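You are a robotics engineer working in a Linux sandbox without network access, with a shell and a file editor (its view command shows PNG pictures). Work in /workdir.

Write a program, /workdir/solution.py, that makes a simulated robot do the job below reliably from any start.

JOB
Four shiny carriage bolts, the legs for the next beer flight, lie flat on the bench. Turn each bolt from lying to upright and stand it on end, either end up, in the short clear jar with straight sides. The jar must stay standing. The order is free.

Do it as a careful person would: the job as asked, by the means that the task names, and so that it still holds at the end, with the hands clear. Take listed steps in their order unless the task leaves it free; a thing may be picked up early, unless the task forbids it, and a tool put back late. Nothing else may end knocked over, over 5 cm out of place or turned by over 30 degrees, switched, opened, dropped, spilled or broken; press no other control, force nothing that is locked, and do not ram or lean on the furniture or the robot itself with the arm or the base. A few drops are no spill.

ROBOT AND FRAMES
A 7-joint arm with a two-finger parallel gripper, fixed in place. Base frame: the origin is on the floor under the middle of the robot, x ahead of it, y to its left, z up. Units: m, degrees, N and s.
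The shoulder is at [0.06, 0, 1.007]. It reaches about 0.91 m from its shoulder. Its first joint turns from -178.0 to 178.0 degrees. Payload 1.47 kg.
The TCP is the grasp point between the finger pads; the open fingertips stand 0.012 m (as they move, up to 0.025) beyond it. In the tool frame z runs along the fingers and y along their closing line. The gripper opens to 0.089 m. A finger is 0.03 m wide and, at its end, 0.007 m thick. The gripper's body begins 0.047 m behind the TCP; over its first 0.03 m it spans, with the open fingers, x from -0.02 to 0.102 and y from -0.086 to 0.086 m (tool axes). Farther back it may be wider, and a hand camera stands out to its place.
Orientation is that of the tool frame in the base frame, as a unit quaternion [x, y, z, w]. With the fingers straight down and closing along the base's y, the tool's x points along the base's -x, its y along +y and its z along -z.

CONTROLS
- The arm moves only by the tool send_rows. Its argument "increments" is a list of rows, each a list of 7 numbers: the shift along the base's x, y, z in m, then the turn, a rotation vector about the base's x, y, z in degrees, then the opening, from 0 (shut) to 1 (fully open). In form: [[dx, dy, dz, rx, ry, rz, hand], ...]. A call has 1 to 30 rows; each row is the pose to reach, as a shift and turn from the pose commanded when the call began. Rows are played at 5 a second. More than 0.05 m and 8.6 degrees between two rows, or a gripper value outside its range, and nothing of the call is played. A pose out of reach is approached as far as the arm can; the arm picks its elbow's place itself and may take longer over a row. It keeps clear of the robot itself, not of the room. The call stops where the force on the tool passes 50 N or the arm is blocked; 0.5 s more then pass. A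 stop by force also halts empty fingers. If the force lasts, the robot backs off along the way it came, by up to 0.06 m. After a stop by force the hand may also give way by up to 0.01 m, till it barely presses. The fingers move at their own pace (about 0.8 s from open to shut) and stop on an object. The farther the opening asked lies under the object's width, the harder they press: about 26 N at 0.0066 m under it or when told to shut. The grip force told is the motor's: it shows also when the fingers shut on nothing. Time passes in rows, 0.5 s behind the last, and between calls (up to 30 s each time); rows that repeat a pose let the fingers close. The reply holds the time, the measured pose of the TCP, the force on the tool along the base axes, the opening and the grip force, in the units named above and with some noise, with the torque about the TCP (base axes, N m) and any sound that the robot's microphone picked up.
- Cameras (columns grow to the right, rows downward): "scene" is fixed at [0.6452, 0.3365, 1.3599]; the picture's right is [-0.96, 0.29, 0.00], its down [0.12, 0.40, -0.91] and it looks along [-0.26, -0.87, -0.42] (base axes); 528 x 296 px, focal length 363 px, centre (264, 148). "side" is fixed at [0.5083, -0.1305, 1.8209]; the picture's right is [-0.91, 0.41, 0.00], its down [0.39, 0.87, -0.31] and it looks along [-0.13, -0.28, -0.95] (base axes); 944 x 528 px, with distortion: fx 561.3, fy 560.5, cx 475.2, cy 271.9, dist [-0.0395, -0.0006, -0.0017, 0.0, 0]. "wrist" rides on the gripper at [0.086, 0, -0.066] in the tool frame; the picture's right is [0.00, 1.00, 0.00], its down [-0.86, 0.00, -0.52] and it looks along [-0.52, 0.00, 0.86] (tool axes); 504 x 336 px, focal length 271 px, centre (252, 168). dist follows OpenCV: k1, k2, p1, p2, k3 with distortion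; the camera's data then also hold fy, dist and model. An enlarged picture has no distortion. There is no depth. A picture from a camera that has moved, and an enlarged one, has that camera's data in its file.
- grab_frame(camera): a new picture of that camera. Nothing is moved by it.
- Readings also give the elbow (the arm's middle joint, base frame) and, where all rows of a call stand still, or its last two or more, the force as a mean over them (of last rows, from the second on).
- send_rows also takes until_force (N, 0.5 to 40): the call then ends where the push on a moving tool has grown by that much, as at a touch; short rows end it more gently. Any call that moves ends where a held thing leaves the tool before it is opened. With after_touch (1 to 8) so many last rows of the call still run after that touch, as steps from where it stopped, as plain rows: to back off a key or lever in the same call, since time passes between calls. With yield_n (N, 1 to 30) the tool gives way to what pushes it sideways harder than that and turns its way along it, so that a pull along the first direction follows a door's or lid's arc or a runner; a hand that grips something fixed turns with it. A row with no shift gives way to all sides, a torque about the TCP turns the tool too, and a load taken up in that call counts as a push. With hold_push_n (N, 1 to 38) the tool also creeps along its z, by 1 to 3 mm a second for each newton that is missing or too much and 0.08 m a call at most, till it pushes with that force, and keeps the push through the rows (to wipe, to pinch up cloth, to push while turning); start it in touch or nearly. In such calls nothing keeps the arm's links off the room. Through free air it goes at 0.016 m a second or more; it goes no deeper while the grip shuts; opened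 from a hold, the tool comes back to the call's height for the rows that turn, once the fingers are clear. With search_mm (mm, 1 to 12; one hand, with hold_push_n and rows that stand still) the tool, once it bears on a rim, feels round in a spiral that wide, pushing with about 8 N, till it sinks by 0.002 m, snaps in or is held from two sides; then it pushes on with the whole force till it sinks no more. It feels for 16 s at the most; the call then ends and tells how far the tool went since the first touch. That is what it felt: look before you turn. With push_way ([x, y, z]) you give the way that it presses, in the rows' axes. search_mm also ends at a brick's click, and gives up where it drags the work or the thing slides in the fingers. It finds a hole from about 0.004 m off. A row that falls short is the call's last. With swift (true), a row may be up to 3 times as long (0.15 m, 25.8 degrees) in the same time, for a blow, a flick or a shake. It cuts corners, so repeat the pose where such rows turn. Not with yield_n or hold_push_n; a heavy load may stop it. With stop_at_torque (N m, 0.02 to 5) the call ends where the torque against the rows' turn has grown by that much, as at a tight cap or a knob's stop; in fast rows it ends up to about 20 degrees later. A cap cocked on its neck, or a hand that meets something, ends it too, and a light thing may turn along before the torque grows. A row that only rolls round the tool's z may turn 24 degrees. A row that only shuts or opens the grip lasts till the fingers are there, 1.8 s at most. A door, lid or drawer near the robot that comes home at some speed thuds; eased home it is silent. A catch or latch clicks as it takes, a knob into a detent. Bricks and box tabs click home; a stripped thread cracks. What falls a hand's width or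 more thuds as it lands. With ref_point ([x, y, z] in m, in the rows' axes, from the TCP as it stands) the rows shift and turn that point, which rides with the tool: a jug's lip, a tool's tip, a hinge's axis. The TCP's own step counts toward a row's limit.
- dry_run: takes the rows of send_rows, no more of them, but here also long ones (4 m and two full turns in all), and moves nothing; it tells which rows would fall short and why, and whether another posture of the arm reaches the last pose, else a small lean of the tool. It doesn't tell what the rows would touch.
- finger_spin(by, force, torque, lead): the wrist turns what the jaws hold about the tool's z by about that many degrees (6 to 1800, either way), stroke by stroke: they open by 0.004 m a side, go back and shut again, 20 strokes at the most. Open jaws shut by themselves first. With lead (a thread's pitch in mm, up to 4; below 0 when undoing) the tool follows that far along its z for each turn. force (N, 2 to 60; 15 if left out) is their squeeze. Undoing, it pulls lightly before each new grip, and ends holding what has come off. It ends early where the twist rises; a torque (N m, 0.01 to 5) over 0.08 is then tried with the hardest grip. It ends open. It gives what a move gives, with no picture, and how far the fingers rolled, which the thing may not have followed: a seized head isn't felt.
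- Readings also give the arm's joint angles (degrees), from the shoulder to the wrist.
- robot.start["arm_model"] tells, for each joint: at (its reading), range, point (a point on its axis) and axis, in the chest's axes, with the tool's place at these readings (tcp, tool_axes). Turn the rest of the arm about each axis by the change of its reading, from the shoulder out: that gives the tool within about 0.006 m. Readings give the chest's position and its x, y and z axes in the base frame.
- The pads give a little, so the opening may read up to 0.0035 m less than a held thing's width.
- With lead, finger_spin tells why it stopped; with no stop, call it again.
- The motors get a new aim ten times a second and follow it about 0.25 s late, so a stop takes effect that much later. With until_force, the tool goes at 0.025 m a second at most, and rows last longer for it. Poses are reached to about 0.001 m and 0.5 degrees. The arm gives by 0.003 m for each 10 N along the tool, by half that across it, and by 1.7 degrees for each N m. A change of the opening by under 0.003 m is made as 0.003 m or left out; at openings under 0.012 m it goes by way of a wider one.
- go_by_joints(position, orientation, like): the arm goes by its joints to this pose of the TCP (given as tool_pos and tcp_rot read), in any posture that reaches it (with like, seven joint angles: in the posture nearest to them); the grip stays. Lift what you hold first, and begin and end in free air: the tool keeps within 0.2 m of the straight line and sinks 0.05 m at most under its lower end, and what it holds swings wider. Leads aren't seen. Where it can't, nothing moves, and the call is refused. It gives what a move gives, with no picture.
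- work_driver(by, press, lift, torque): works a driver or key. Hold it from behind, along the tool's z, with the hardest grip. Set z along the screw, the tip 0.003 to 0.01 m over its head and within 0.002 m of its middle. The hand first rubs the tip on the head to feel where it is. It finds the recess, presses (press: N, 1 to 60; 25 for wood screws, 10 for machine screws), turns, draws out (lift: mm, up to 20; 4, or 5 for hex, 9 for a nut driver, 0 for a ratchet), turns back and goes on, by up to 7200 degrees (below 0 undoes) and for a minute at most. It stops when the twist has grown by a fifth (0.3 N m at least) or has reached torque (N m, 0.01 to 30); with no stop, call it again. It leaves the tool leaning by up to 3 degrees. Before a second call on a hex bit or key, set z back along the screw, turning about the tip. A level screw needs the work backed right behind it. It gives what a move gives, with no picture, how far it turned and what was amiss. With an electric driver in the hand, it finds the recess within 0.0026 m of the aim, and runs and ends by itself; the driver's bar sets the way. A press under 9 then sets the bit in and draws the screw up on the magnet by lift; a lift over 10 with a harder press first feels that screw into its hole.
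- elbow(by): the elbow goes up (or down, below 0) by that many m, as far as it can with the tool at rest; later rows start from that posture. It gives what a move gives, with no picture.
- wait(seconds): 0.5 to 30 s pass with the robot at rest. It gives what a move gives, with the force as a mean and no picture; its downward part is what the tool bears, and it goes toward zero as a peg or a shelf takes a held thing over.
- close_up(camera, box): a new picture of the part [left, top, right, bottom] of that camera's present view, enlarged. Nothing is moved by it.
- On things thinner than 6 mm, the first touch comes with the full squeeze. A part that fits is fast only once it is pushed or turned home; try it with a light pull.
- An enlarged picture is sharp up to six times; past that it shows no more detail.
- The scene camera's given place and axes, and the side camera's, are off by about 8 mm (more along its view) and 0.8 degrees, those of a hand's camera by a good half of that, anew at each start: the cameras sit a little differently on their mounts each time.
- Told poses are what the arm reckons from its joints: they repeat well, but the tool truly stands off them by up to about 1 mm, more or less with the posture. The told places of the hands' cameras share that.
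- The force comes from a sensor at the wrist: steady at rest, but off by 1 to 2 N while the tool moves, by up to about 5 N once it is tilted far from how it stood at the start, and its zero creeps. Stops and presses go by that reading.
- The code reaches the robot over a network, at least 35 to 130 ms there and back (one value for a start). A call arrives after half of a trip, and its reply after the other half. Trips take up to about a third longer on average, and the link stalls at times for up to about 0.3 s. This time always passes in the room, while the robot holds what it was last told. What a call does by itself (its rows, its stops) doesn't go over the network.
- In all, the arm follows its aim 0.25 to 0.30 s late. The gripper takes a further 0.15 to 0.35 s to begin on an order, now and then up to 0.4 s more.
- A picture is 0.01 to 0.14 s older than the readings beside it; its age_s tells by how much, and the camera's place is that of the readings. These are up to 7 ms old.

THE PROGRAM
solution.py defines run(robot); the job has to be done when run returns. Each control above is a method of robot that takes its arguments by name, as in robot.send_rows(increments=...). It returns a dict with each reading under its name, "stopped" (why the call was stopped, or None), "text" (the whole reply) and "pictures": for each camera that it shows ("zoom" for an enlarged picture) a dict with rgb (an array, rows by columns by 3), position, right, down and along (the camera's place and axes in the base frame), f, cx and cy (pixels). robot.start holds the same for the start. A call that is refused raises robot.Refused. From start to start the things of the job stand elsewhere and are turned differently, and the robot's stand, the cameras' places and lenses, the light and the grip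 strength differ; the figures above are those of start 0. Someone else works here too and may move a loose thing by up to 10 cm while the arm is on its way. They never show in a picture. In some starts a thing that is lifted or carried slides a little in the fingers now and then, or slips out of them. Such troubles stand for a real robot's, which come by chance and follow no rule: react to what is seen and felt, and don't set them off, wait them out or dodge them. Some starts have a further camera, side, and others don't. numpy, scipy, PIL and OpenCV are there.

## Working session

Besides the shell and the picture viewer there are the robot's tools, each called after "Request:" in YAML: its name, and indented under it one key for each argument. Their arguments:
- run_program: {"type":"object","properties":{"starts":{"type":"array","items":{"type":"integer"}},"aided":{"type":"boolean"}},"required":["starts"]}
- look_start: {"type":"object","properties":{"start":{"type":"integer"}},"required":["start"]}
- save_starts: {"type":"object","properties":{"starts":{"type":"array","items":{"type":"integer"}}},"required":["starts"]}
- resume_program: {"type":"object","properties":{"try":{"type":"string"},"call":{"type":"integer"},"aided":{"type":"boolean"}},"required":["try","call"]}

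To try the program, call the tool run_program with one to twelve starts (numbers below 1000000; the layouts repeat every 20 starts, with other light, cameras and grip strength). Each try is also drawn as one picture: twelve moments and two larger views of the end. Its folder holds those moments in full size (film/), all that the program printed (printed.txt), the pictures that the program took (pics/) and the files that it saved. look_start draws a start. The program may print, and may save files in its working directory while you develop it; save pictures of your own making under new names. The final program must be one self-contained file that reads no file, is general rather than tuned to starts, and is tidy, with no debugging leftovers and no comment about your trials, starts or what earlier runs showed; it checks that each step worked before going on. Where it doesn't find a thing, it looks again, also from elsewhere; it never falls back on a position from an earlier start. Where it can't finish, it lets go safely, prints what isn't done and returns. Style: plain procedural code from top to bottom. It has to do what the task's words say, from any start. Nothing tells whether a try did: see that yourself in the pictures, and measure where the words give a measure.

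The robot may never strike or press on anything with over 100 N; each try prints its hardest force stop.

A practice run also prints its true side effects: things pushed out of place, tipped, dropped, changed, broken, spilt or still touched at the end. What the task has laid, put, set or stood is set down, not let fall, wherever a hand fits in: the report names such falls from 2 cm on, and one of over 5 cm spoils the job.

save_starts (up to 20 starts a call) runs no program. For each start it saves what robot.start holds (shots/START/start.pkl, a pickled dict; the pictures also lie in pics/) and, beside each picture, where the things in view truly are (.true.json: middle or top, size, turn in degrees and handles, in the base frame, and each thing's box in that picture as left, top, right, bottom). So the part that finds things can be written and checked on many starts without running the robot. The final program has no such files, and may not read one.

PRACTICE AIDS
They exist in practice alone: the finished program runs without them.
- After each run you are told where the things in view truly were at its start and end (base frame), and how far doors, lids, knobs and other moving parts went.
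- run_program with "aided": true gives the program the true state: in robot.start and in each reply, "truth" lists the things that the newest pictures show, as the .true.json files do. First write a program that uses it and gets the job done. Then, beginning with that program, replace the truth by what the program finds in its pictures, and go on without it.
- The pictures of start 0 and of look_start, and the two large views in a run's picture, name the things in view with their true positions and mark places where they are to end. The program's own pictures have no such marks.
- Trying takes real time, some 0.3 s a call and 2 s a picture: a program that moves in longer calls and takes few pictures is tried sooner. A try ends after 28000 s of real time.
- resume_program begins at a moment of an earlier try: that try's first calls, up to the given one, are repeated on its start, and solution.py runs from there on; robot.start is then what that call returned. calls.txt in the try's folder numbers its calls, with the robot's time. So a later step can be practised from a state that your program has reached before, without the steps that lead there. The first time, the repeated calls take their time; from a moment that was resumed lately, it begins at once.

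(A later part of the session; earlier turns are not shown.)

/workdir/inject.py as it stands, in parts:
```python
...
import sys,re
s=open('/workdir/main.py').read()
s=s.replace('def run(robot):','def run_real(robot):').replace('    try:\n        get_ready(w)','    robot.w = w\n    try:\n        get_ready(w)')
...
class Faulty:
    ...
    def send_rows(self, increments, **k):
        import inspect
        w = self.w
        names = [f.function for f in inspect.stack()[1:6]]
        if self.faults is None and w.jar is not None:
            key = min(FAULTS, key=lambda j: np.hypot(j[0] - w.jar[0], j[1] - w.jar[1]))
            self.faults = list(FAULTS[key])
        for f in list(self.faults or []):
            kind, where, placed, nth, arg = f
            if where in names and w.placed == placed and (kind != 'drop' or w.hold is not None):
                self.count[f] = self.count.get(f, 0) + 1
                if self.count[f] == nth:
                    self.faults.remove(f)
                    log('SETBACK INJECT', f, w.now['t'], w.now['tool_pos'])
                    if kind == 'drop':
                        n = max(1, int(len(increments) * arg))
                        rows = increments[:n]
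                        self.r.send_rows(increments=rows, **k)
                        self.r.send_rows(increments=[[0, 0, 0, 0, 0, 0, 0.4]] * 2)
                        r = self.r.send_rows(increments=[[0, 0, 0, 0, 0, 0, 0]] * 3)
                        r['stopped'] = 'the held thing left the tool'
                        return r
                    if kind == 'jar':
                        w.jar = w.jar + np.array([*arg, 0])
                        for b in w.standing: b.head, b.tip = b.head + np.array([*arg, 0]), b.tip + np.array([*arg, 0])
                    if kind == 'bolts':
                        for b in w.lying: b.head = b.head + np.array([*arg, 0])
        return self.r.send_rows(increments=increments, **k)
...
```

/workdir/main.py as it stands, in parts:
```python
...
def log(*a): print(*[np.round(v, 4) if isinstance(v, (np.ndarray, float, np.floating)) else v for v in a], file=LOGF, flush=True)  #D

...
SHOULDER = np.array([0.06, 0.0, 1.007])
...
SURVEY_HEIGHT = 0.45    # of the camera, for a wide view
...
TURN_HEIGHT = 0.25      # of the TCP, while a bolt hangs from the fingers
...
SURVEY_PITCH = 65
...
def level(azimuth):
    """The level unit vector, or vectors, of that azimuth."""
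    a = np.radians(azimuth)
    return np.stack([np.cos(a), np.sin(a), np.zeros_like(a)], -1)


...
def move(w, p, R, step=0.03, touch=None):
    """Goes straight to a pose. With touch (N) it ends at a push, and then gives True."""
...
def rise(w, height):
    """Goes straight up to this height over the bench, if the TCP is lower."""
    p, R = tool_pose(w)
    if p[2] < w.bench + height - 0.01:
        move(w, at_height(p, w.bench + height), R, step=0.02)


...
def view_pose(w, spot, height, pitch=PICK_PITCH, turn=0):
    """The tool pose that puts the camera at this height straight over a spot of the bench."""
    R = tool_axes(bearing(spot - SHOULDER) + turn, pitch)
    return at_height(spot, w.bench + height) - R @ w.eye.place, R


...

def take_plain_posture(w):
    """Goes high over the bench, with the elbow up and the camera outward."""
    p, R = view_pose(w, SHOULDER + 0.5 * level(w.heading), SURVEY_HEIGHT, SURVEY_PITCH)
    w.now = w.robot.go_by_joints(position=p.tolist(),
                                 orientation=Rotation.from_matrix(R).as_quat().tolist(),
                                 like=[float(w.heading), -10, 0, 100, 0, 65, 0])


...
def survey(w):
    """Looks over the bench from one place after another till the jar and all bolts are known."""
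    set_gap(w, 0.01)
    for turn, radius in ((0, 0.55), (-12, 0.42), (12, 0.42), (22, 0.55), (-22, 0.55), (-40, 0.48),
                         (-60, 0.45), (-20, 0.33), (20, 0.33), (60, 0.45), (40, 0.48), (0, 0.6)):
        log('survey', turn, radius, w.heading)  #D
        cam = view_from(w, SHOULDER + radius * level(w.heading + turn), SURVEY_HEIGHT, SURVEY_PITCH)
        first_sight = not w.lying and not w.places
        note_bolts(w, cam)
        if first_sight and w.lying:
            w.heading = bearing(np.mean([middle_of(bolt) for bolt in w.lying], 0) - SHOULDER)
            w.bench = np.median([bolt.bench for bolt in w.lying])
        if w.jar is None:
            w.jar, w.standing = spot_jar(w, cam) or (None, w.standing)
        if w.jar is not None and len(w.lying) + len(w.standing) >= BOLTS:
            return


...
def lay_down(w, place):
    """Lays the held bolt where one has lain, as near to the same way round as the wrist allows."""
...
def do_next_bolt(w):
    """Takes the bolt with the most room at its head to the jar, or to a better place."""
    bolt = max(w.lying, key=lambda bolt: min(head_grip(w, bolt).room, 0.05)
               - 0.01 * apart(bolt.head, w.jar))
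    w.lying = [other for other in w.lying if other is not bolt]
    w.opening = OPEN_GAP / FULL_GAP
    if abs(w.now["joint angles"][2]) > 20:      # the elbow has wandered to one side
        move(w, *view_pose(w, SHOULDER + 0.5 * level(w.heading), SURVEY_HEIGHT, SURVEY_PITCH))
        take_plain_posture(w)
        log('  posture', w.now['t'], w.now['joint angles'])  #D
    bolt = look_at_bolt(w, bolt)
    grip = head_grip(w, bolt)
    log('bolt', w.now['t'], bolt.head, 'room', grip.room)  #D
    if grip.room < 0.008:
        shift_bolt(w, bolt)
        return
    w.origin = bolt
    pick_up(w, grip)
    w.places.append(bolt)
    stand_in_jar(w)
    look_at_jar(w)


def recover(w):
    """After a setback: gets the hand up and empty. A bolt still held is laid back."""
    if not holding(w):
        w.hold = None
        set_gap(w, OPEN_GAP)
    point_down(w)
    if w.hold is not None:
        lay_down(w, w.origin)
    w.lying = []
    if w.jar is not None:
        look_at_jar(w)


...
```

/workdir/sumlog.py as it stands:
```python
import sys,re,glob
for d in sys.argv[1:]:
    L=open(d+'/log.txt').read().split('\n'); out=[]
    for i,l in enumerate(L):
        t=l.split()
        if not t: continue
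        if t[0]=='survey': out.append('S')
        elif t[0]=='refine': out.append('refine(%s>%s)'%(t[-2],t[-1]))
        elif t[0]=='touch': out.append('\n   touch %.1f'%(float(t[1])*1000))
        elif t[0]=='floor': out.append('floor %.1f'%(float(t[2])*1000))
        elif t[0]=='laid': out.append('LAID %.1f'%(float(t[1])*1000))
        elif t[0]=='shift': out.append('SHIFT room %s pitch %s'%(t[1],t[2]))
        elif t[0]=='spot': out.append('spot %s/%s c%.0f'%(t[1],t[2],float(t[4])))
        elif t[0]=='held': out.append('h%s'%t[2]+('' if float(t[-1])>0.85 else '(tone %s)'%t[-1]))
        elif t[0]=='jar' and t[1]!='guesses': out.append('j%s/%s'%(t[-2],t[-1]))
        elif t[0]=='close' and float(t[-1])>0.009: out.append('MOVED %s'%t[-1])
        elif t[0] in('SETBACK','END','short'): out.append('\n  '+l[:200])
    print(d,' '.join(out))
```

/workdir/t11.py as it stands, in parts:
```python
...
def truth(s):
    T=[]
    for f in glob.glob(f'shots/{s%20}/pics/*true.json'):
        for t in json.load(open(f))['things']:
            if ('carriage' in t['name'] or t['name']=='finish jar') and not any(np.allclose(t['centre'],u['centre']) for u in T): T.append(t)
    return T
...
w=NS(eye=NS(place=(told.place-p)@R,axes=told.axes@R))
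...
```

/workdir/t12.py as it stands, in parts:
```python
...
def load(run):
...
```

View /workdir/runs/013_start21/film.png

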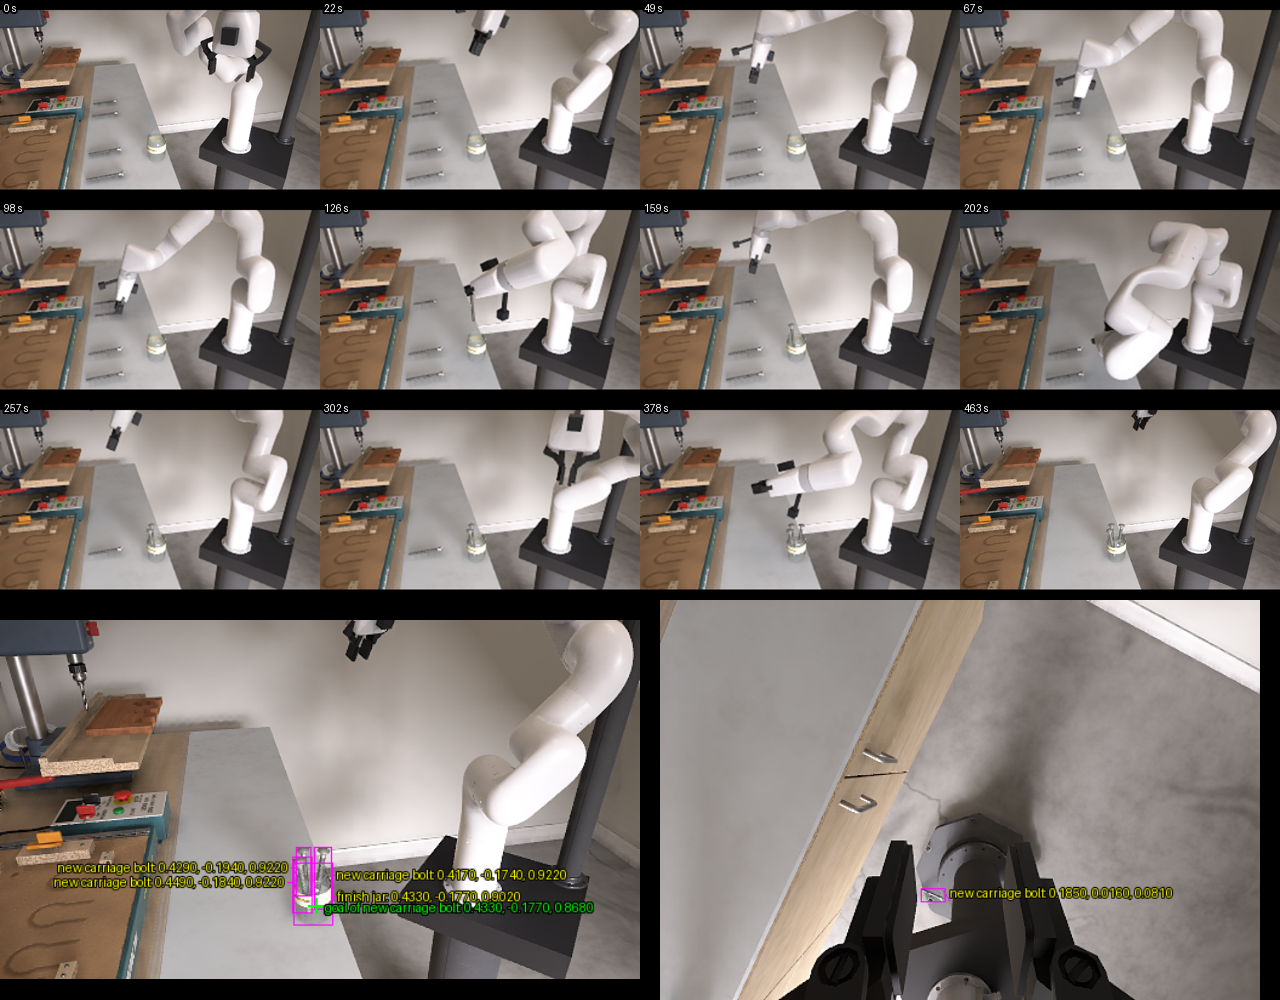

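View /workdir/runs/013_start49/film.png

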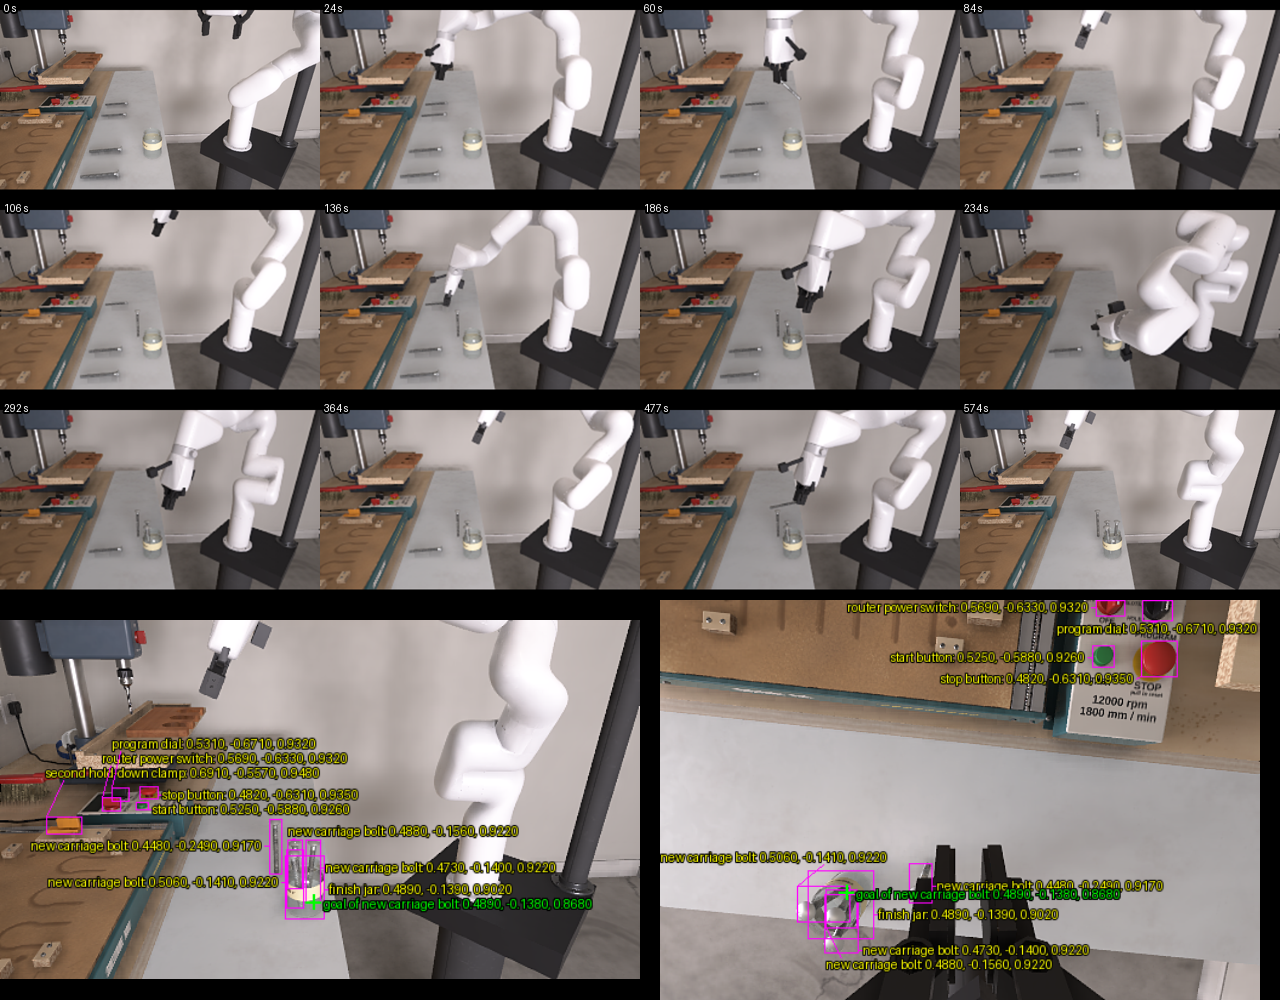

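```bash
cd /workdir && python3 - <<'EOF'
from t11 import *
for d in sorted(glob.glob('runs/01[0-3]_*')+glob.glob('runs/008_*')):
    s=int(d.split('start')[1]); T=[np.array(t['centre'][:2])-0.054*m.level(-45.)[:2] for t in truth(s) if 'carriage' in t['name']]
    B=[np.array(x.split()[:2],float) for x in re.findall(r'^  bolt \[([^\]]*)\]',open(d+'/log.txt').read(),re.M)[:4]]
    print(d[5:],[int(min(np.linalg.norm(b-t) for t in T)*1000) for b in B],end='; ')
EOF
python3 - <<'EOF'
s=open('/workdir/main.py').read()
def rep(a,b):
    global s
    assert s.count(a)==1,(a,s.count(a))
    s=s.replace(a,b)
rep('''(-60, 0.45), (-20, 0.33), (20, 0.33), (60, 0.45), (40, 0.48), (0, 0.6))''','''(-60, 0.45), (0, 0.48), (40, 0.48), (60, 0.45), (0, 0.6))''')
rep('''        lay_down(w, w.origin)
    w.lying = []
''','''        lay_down(w, w.origin)
    take_plain_posture(w)
    w.lying = []
''')
rep('''    """Goes high over the bench, with the elbow up and the camera outward."""
''','''    """Goes high over the bench, with the elbow up and the camera outward."""
    rise(w, TURN_HEIGHT)
''')
rep('''        move(w, *view_pose(w, SHOULDER + 0.5 * level(w.heading), SURVEY_HEIGHT, SURVEY_PITCH))
        take_plain_posture(w)
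''','''        take_plain_posture(w)
''')
open('/workdir/main.py','w').write(s)
s=open('/workdir/inject.py').read()
rep("(kind != 'drop' or w.hold is not None)","(kind == 'bolts' or w.hold is not None)")
open('/workdir/inject.py','w').write(s)
EOF
python3 - <<'EOF'
import pickle,numpy as np
for s in range(20):
    st=pickle.load(open(f'/workdir/shots/{s}/start.pkl','rb')); print(s,st['tool_pos'],st['tcp_rot'],end=' | ')
EOF
```

```text
008_start21 [0, 0, 0, 1]; 008_start24 [11, 9, 6, 6]; 010_start21 [0, 0, 0, 2]; 010_start24 [11, 8, 6, 5]; 010_start40 [1, 1, 2, 1]; 010_start42 [2, 3, 1, 1]; 010_start43 [2, 2, 3, 4]; 010_start55 [1, 2, 0, 1]; 011_start24 [8, 11, 6, 5]; 011_start40 [1, 1, 1, 2]; 011_start42 [2, 3, 1, 1]; 011_start43 [2, 2, 2, 4]; 011_start46 [2, 3, 3, 4]; 011_start55 [0, 1, 1, 1]; 012_start41 [6, 5, 3, 4]; 012_start45 [5, 6, 3, 3]; 012_start47 [3, 2, 1, 2]; 012_start48 [3, 3, 0, 1]; 012_start49 [1, 2, 2, 3]; 012_start50 [3, 3, 2, 3]; 012_start51 [1, 0, 2, 4]; 012_start52 [2, 1, 3, 3]; 012_start53 [1, 0, 2, 3]; 012_start54 [2, 3, 2, 3]; 013_start21 [0, 0, 0, 2]; 013_start24 [9, 11, 6, 6]; 013_start49 [2, 2, 2, 3]; 013_start52 [1, 1, 3, 3]; 0 [0.1202, -0.4157, 1.1626] [0.0, 1.0, 0.0, 0.0] | 1 [0.2467, -0.3151, 1.176] [0.0, 1.0, 0.0, 0.0] | 2 [0.444, 0.0136, 1.1623] [0.002, 1.0, -0.001, 0.002] | 3 [-0.0307, -0.3906, 1.2281] [-0.001, 1.0, -0.001, -0.001] | 4 [0.4219, -0.1517, 1.1605] [0.001, 1.0, 0.0, 0.0] | 5 [0.3911, -0.0197, 1.2018] [0.0, 1.0, 0.0, 0.0] | 6 [0.3581, -0.0518, 1.1605] [0.0, 1.0, 0.0, 0.0] | 7 [0.0738, -0.3623, 1.2461] [0.0, 1.0, 0.0, 0.0] | 8 [0.0921, -0.4082, 1.2148] [0.0, 1.0, 0.0, 0.0] | 9 [0.3257, -0.2176, 1.2625] [0.0, 1.0, 0.0, 0.0] | 10 [0.1875, -0.3607, 1.1724] [0.0, 1.0, 0.0, 0.0] | 11 [0.3629, -0.1479, 1.2236] [0.0, 1.0, 0.0, -0.001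] | 12 [0.3908, -0.0276, 1.1967] [0.0, 1.0, 0.0, 0.0] | 13 [0.4615, -0.1385, 1.1792] [0.0, 1.0, 0.0, 0.002] | 14 [0.3759, -0.2703, 1.2091] [0.0, 1.0, 0.0, 0.0] | 15 [0.1578, -0.2787, 1.2648] [0.0, 1.0, 0.0, 0.0] | 16 [0.4262, -0.1812, 1.2179] [0.0, 1.0, 0.0, 0.0] | 17 [0.4398, -0.1465, 1.1821] [0.0, 1.0, 0.0, -0.001] | 18 [0.2325, -0.3022, 1.1761] [0.0, 1.0, 0.0, 0.0] | 19 [0.0902, -0.3563, 1.1568] [0.0, 1.0, 0.0, 0.0] | 
```

```bash
cd /workdir && python3 inject.py "{1:[('jar','measure_hold',9,1,(0,0)),('jar','stand_in_jar',0,2,(0.05,0.05)),('jar','stand_in_jar',2,2,(0.0,0.025))], 4:[('jar','stand_in_jar',0,2,(0.01,0.01)),('jar','stand_in_jar',1,2,(-0.03,-0.02)),('jar','stand_in_jar',3,2,(-0.06,-0.06))], 12:[('jar','stand_in_jar',0,2,(0.0,-0.02)),('jar','stand_in_jar',3,2,(0.02,0.02))], 9:[('jar','stand_in_jar',0,2,(0.0,-0.09)),('jar','stand_in_jar',1,2,(0.0,-0.035)),('drop','pick_up',2,2,0.5)]}"
```

```text
(no output)
```

Request:
run_program:
  starts: [21,24,52,49]
  aided: true

```text
start 21: the program ran to its end; ended at 446 s after 231 calls; force stops 0; side effects: none; picture: runs/014_start21/film.png
truly, at the start (base frame, m): new carriage bolt middle [0.602, -0.249, 0.868], turned -135.0 degrees; finish jar middle [0.433, -0.177, 0.902], turned 88.0 degrees; new carriage bolt middle [0.518, -0.334, 0.868], turned -135.0 degrees; new carriage bolt middle [0.334, -0.517, 0.868], turned -135.0 degrees; new carriage bolt middle [0.249, -0.602, 0.868], turned -135.0 degrees
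truly, at the end (base frame, m): new carriage bolt middle [0.422, -0.166, 0.922], turned 6.0 degrees; finish jar middle [0.433, -0.177, 0.902], turned 88.0 degrees; new carriage bolt middle [0.441, -0.163, 0.922], turned -24.0 degrees; new carriage bolt middle [0.433, -0.194, 0.922], turned -3.0 degrees; new carriage bolt middle [0.45, -0.182, 0.922], turned -61.0 degrees
truly, parts that move: start button slides from 0 (shut) to 3 (open) mm: -0 at the start, -0 to -0 on the way, -0 at the end; stop button slides from 0 (shut) to 5 (open) mm: 0 at the start, 0 to 0 on the way, 0 at the end; router power switch turns from 0 (shut) to 90 (open) degrees: 0 at the start, 0 to 0 on the way, 0 at the end; program dial turns from 0 (shut) to 90 (open) degrees: 0 at the start, 0 to 0 on the way, 0 at the end; second hold-down clamp turns from 0 (shut) to 90 (open) degrees: 0 at the start, 0 to 0 on the way, 0 at the end; first hold-down clamp turns from 0 (shut) to 90 (open) degrees: 0 at the start, 0 to 0 on the way, 0 at the end; top supply drawer slides from 0 (shut) to 360 (open) mm: 0 at the start, 0 to 0 on the way, 0 at the end
The bolt went deeper than the jar's floor; looking for the jar again.
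The bolt met something 77 mm over the jar's floor.
Done: all four bolts stand in the jar.

start 24: the program ran to its end; ended at 597 s after 407 calls; force stops 0; side effects: none; picture: runs/014_start24/film.png
truly, at the start (base frame, m): new carriage bolt middle [0.638, -0.213, 0.868], turned -135.0 degrees; finish jar middle [0.489, -0.431, 0.902], turned -135.0 degrees; new carriage bolt middle [0.553, -0.298, 0.868], turned -135.0 degrees; new carriage bolt middle [0.369, -0.482, 0.868], turned -135.0 degrees; new carriage bolt middle [0.284, -0.567, 0.868], turned -135.0 degrees
truly, at the end (base frame, m): new carriage bolt middle [0.493, -0.415, 0.922], turned -25.0 degrees; finish jar middle [0.49, -0.431, 0.902], turned -135.0 degrees; new carriage bolt middle [0.475, -0.438, 0.922], turned 14.0 degrees; new carriage bolt middle [0.497, -0.437, 0.917], turned -17.0 degrees; new carriage bolt middle [0.496, -0.428, 0.917], turned -13.0 degrees; start button middle [0.489, -0.624, 0.926], slid to -0.0 (shut 0.0, open 0.003); second hold-down clamp middle [0.656, -0.592, 0.948], turned to 0.0 degrees (shut 0.0, open 90.0); stop button middle [0.447, -0.666, 0.935], slid to 0.0 (shut 0.0, open 0.005); router power switch middle [0.534, -0.668, 0.932], turned to 0.0 degrees (shut 0.0, open 90.0); program dial middle [0.496, -0.706, 0.932], turned to 0.0 degrees (shut 0.0, open 90.0)
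truly, parts that move: start button slides from 0 (shut) to 3 (open) mm: -0 at the start, -0 to -0 on the way, -0 at the end; stop button slides from 0 (shut) to 5 (open) mm: 0 at the start, 0 to 0 on the way, 0 at the end; router power switch turns from 0 (shut) to 90 (open) degrees: 0 at the start, 0 to 0 on the way, 0 at the end; second hold-down clamp turns from 0 (shut) to 90 (open) degrees: 0 at the start, 0 to 0 on the way, 0 at the end; program dial turns from 0 (shut) to 90 (open) degrees: 0 at the start, 0 to 0 on the way, 0 at the end; router spindle slides from 0 (shut) to 67 (open) mm: 0 at the start, 0 to 0 on the way, 0 at the end; first hold-down clamp turns from 0 (shut) to 90 (open) degrees: 0 at the start, 0 to 0 on the way, 0 at the end; inner cupboard door turns from 0 (shut) to 100 (open) degrees: 0 at the start, 0 to 0 on the way, 0 at the end
The bolt met something 15 mm over the jar's floor.
The bolt went deeper than the jar's floor; looking for the jar again.
The bolt met something 14 mm over the jar's floor.
Setback: the bolt's thread can't be seen in the fingers.
The bolt met something 10 mm over the jar's floor.
Not known to be done: bolts were set down in the jar 4 times, and 3 of 4 are seen standing in it.

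start 52: the program ran to its end; ended at 373 s after 201 calls; force stops 0; side effects: none; picture: runs/014_start52/film.png
truly, at the start (base frame, m): new carriage bolt middle [0.673, -0.249, 0.868], turned -135.0 degrees; finish jar middle [0.42, -0.28, 0.902], turned -80.0 degrees; new carriage bolt middle [0.588, -0.334, 0.868], turned -135.0 degrees; new carriage bolt middle [0.404, -0.517, 0.868], turned -135.0 degrees; new carriage bolt middle [0.32, -0.602, 0.868], turned -135.0 degrees
truly, at the end (base frame, m): new carriage bolt middle [0.405, -0.274, 0.922], turned -2.0 degrees; finish jar middle [0.42, -0.28, 0.902], turned -80.0 degrees; new carriage bolt middle [0.426, -0.263, 0.922], turned 10.0 degrees; new carriage bolt middle [0.421, -0.297, 0.922], turned -32.0 degrees; new carriage bolt middle [0.437, -0.282, 0.922], turned -23.0 degrees
truly, parts that move: start button slides from 0 (shut) to 3 (open) mm: -0 at the start, -0 to -0 on the way, -0 at the end; stop button slides from 0 (shut) to 5 (open) mm: 0 at the start, 0 to 0 on the way, 0 at the end; router power switch turns from 0 (shut) to 90 (open) degrees: 0 at the start, 0 to 0 on the way, 0 at the end; program dial turns from 0 (shut) to 90 (open) degrees: 0 at the start, 0 to 0 on the way, 0 at the end; second hold-down clamp turns from 0 (shut) to 90 (open) degrees: 0 at the start, 0 to 0 on the way, 0 at the end; first hold-down clamp turns from 0 (shut) to 90 (open) degrees: 0 at the start, 0 to 0 on the way, 0 at the end; top supply drawer slides from 0 (shut) to 360 (open) mm: 0 at the start, 0 to 0 on the way, 0 at the end; second clamp stud slides from 0 (shut) to 3 (open) mm: 0 at the start, 0 to 0 on the way, 0 at the end
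The bolt met something 78 mm over the jar's floor.
The bolt went deeper than the jar's floor; looking for the jar again.
Done: all four bolts stand in the jar.

start 49: the program ran to its end; ended at 613 s after 433 calls; force stops 0; side effects: none; picture: runs/014_start49/film.png
truly, at the start (base frame, m): new carriage bolt middle [0.673, -0.178, 0.868], turned -135.0 degrees; finish jar middle [0.489, -0.138, 0.902], turned 60.0 degrees; new carriage bolt middle [0.588, -0.263, 0.868], turned -135.0 degrees; new carriage bolt middle [0.404, -0.447, 0.868], turned -135.0 degrees; new carriage bolt middle [0.32, -0.532, 0.868], turned -135.0 degrees
truly, at the end (base frame, m): new carriage bolt middle [0.475, -0.136, 0.921], turned 1.0 degrees; finish jar middle [0.49, -0.138, 0.902], turned 61.0 degrees; new carriage bolt middle [0.497, -0.124, 0.921], turned 12.0 degrees; new carriage bolt middle [0.485, -0.135, 0.916], turned -23.0 degrees; new carriage bolt middle [0.505, -0.147, 0.922], turned -21.0 degrees; start button middle [0.525, -0.588, 0.926], slid to -0.0 (shut 0.0, open 0.003); second hold-down clamp middle [0.691, -0.557, 0.948], turned to 0.0 degrees (shut 0.0, open 90.0); stop button middle [0.482, -0.631, 0.935], slid to 0.0 (shut 0.0, open 0.005); router power switch middle [0.569, -0.633, 0.932], turned to 0.0 degrees (shut 0.0, open 90.0); program dial middle [0.531, -0.671, 0.932], turned to 0.0 degrees (shut 0.0, open 90.0)
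truly, parts that move: start button slides from 0 (shut) to 3 (open) mm: -0 at the start, -0 to -0 on the way, -0 at the end; stop button slides from 0 (shut) to 5 (open) mm: 0 at the start, 0 to 0 on the way, 0 at the end; second hold-down clamp turns from 0 (shut) to 90 (open) degrees: 0 at the start, 0 to 0 on the way, 0 at the end; router power switch turns from 0 (shut) to 90 (open) degrees: 0 at the start, 0 to 0 on the way, 0 at the end; program dial turns from 0 (shut) to 90 (open) degrees: 0 at the start, 0 to 0 on the way, 0 at the end; top supply drawer slides from 0 (shut) to 360 (open) mm: 0 at the start, 0 to 0 on the way, 0 at the end; second clamp stud slides from 0 (shut) to 3 (open) mm: 0 at the start, 0 to 0 on the way, 0 at the end
The bolt met something 17 mm over the jar's floor.
The bolt went deeper than the jar's floor; looking for the jar again.
Setback: the bolt has left the fingers.
The bolt met something 8 mm over the jar's floor.
The bolt met something 11 mm over the jar's floor.
The bolt met something 14 mm over the jar's floor.
Not known to be done: bolts were set down in the jar 4 times, and 3 of 4 are seen standing in it.
```

```bash
cd /workdir && python3 sumlog.py runs/014_* | cut -c1-420; grep -n -B3 -A3 "SETBACK.*thread" runs/014_start24/log.txt | cut -c1-200
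```

```text
runs/014_start21 S j0.19/0 j0.1/0 j0.04/0 S j0.21/0 j0.06/0 j0.05/0 S j0.5/0 refine(0.0008>0.0004) j0.54/0 
   touch 0.3 j0.42/0 h68.6 spot 0/0 c0 
  SETBACK INJECT ('jar', 'stand_in_jar', 0, 2, (0.05, 0.05)) 70.0 [0.3566, -0.1961, 1.0398] h68.1 h67.8 floor -5.8 j0.02/0 j0.37/0 j0.49/0 j0.43/0 h64.2 spot 0/0 c0 h56.0 h55.7 floor -0.6 j0.49/1 
   touch -0.1 j0.41/1 h62.8 spot 85/-30 c1 h56.6 h56.7 floor -1.2 j0.38/2 
   touch 0.0 j0.36/2 h68.1 spot -85/20 c1 
  SETBACK INJECT ('jar', 'stand_in_jar', 2, 2, (0.0, 0.025)) 247.3 [0.4002, -0.1039, 1.041] h68.2 h68.3 floor 77.2 j0.04/0 j0.3/1 j0.38/2 j0.35/2 h59.7 spot -110/0 c2 h59.6 h59.4 h59.4 floor -1.1 j0.28/3 SHIFT room 0.0822 pitch 90 
   touch -0.5 LAID 0.7 
   touch 0.6 j0.3/3 h68.6 spot 165/-10 c14 h68.0 h68.5 floor -1.7 j0.21/4 
  END 446.0 4 4
runs/014_start24 S j0.55/0 refine(0.0022>0.0008) j0.63/0 
   touch 0.2 j0.52/0 h69.5 spot 0/0 c0 
  SETBACK INJECT ('jar', 'stand_in_jar', 0, 2, (0.01, 0.01)) 52.0 [0.4062, -0.4268, 1.0402] h68.2 h68.0 floor -2.0 j0.57/1 
   touch 0.0 j0.45/1 h64.1 spot 85/0 c0 
  SETBACK INJECT ('jar', 'stand_in_jar', 1, 2, (-0.03, -0.02)) 119.7 [0.4074, -0.4268, 1.0397] h61.3 h61.4 floor 14.9 j0.07/0 j0.31/1 j0.5/1 j0.45/1 h56.1 spot 175/-10 c10 h54.9 h55.0 floor -0.8 j0.48/2 
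   touch 0.0 j0.43/2 h69.0 spot -70/30 c12 h67.8 h67.8 floor -1.8 j0.37/3 MOVED 0.0096 
   touch 0.2 j0.4/3 h69.0 spot -135/0 c23 
  SETBACK INJECT ('jar', 'stand_in_jar', 3, 2, (-0.06, -0.06)) 299.7 [0.4828, -0.3507, 1.0407] h63.6 h63.3 h63.4 floor -6.4 j0.03/0 j0.36/1 j0.38/3 j0.39/3 h63.3 spot -135/-30 c23 h62.2 h62.4 floor 13.8 j0.39/3 h57.3(tone 0.57) spot -175/10 c26 h52.8(tone 0.44) h52.9(tone 0.44) 
  SETBACK 392.6 the bolt's thread can't be seen in the fingers LAID 1.6 j0.34/3 S j0.36/3 
   touch 0.0 j0.39/3 h69.3 spot -145/-10 c22 h68.5 h68.4 floor 9.8 j0.34/3 h65.8 spot -180/0 c0 h64.9 h64.9 floor -1.5 j0.3/3 S S S S S S S S S S S 
  END 594.0 3 4
runs/014_start49 S j0.32/0 refine(0.0009>0.0002) j0.61/0 
   touch -0.6 j0.55/0 h68.4 spot 0/0 c0 
  SETBACK INJECT ('jar', 'stand_in_jar', 0, 2, (0.0, -0.09)) 51.9 [0.4164, -0.1681, 1.0412] h68.0 h68.0 floor 16.5 j0.03/0 j0.25/0 j0.57/0 j0.55/0 h66.6 spot 25/-10 c3 h66.0 h65.9 floor -1.2 j0.51/1 
   touch 0.1 j0.46/1 h68.5 spot 105/-10 c2 
  SETBACK INJECT ('jar', 'stand_in_jar', 1, 2, (0.0, -0.035)) 157.3 [0.4167, -0.1683, 1.0416] h67.8 h67.9 floor -6.8 j0.06/0 j0.37/1 j0.49/1 j0.47/1 h66.3 spot 85/-20 c4 h66.1 h66.0 floor -1.7 j0.45/2 
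   touch -0.1 
  SETBACK INJECT ('drop', 'pick_up', 2, 2, 0.5) 258.4 [0.6366, -0.1408, 0.9194] 
  SETBACK 263.0 the bolt has left the fingers j0.44/2 S j0.44/2 
   touch -0.1 j0.4/2 h68.3 spot -55/0 c10 h68.1 h68.3 floor -0.7 j0.35/3 SHIFT room 0.0668 pitch 90 
   touch 0.2 LAID -0.7 
   touch -0.2 j0.33/3 h68.6 spot -140/-20 c18 h68.5 h68.5 floor 8.3 j0.32/3 h67.8 spot 150/0 c19 h67.5 h67.5 floor 11.3 j0.33/3 h66.6 spot 175/10 c18 h66.5 h66.6 floor 13.5 j0.34/2 h56.0 spot 125/20 c24 h55.0 h55.1 floor 3.6 j0.3/3 S S S S S S S S S S S 
  END 610.9 3 4
runs/014_start52 S j0.46/0 refine(0.0003>0.0003) j0.61/0 
   touch -0.1 j0.56/0 h64.8 spot 0/0 c0 
  SETBACK INJECT ('jar', 'stand_in_jar', 0, 2, (0.0, -0.02)) 51.3 [0.3414, -0.2821, 1.0406] h64.0 h63.9 floor 77.8 j0.21/0 j0.51/0 j0.58/0 j0.57/0 h63.3 spot 25/-10 c3 h62.4 h62.3 floor -0.5 j0.51/1 
   touch -0.1 j0.49/1 h68.4 spot 110/0 c2 h67.3 h67.3 floor -2.1 j0.42/2 
   touch 0.0 j0.42/2 h68.0 spot -85/20 c1 h67.9 h67.9 floor -1.2 j0.33/3 
   touch 0.1 j0.38/3 h64.0 spot -170/10 c8 
  SETBACK INJECT ('jar', 'stand_in_jar', 3, 2, (0.02, 0.02)) 289.2 [0.4041, -0.1998, 1.0406] h63.0 h63.0 floor -5.4 j0.09/0 j0.26/3 j0.36/3 j0.38/3 h62.7 spot -180/20 c8 h58.0 h58.3 floor -0.5 j0.26/4 
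  END 373.4 4 4
132-  spot -175 10 cost 26.0692 way -280.0601
133-    held angle 52.8 depth -0.0054 y -0.0081 -0.012 tone 0.44
134-    held angle 52.9 depth -0.0052 y -0.0082 -0.01 tone 0.44
135:SETBACK 392.6 the bolt's thread can't be seen in the fingers
136-  stop 415.6 stopped in row 10: the force on the tool changed by as much as was asked; the commanded pose now lies on the row's line, as far along as the tool got [0.5924, -0.18, 0.8898] [0.2, 1.2
137-  laid 0.0016
138-    head 0.64 r 0.0239 az 178 lean 7
```

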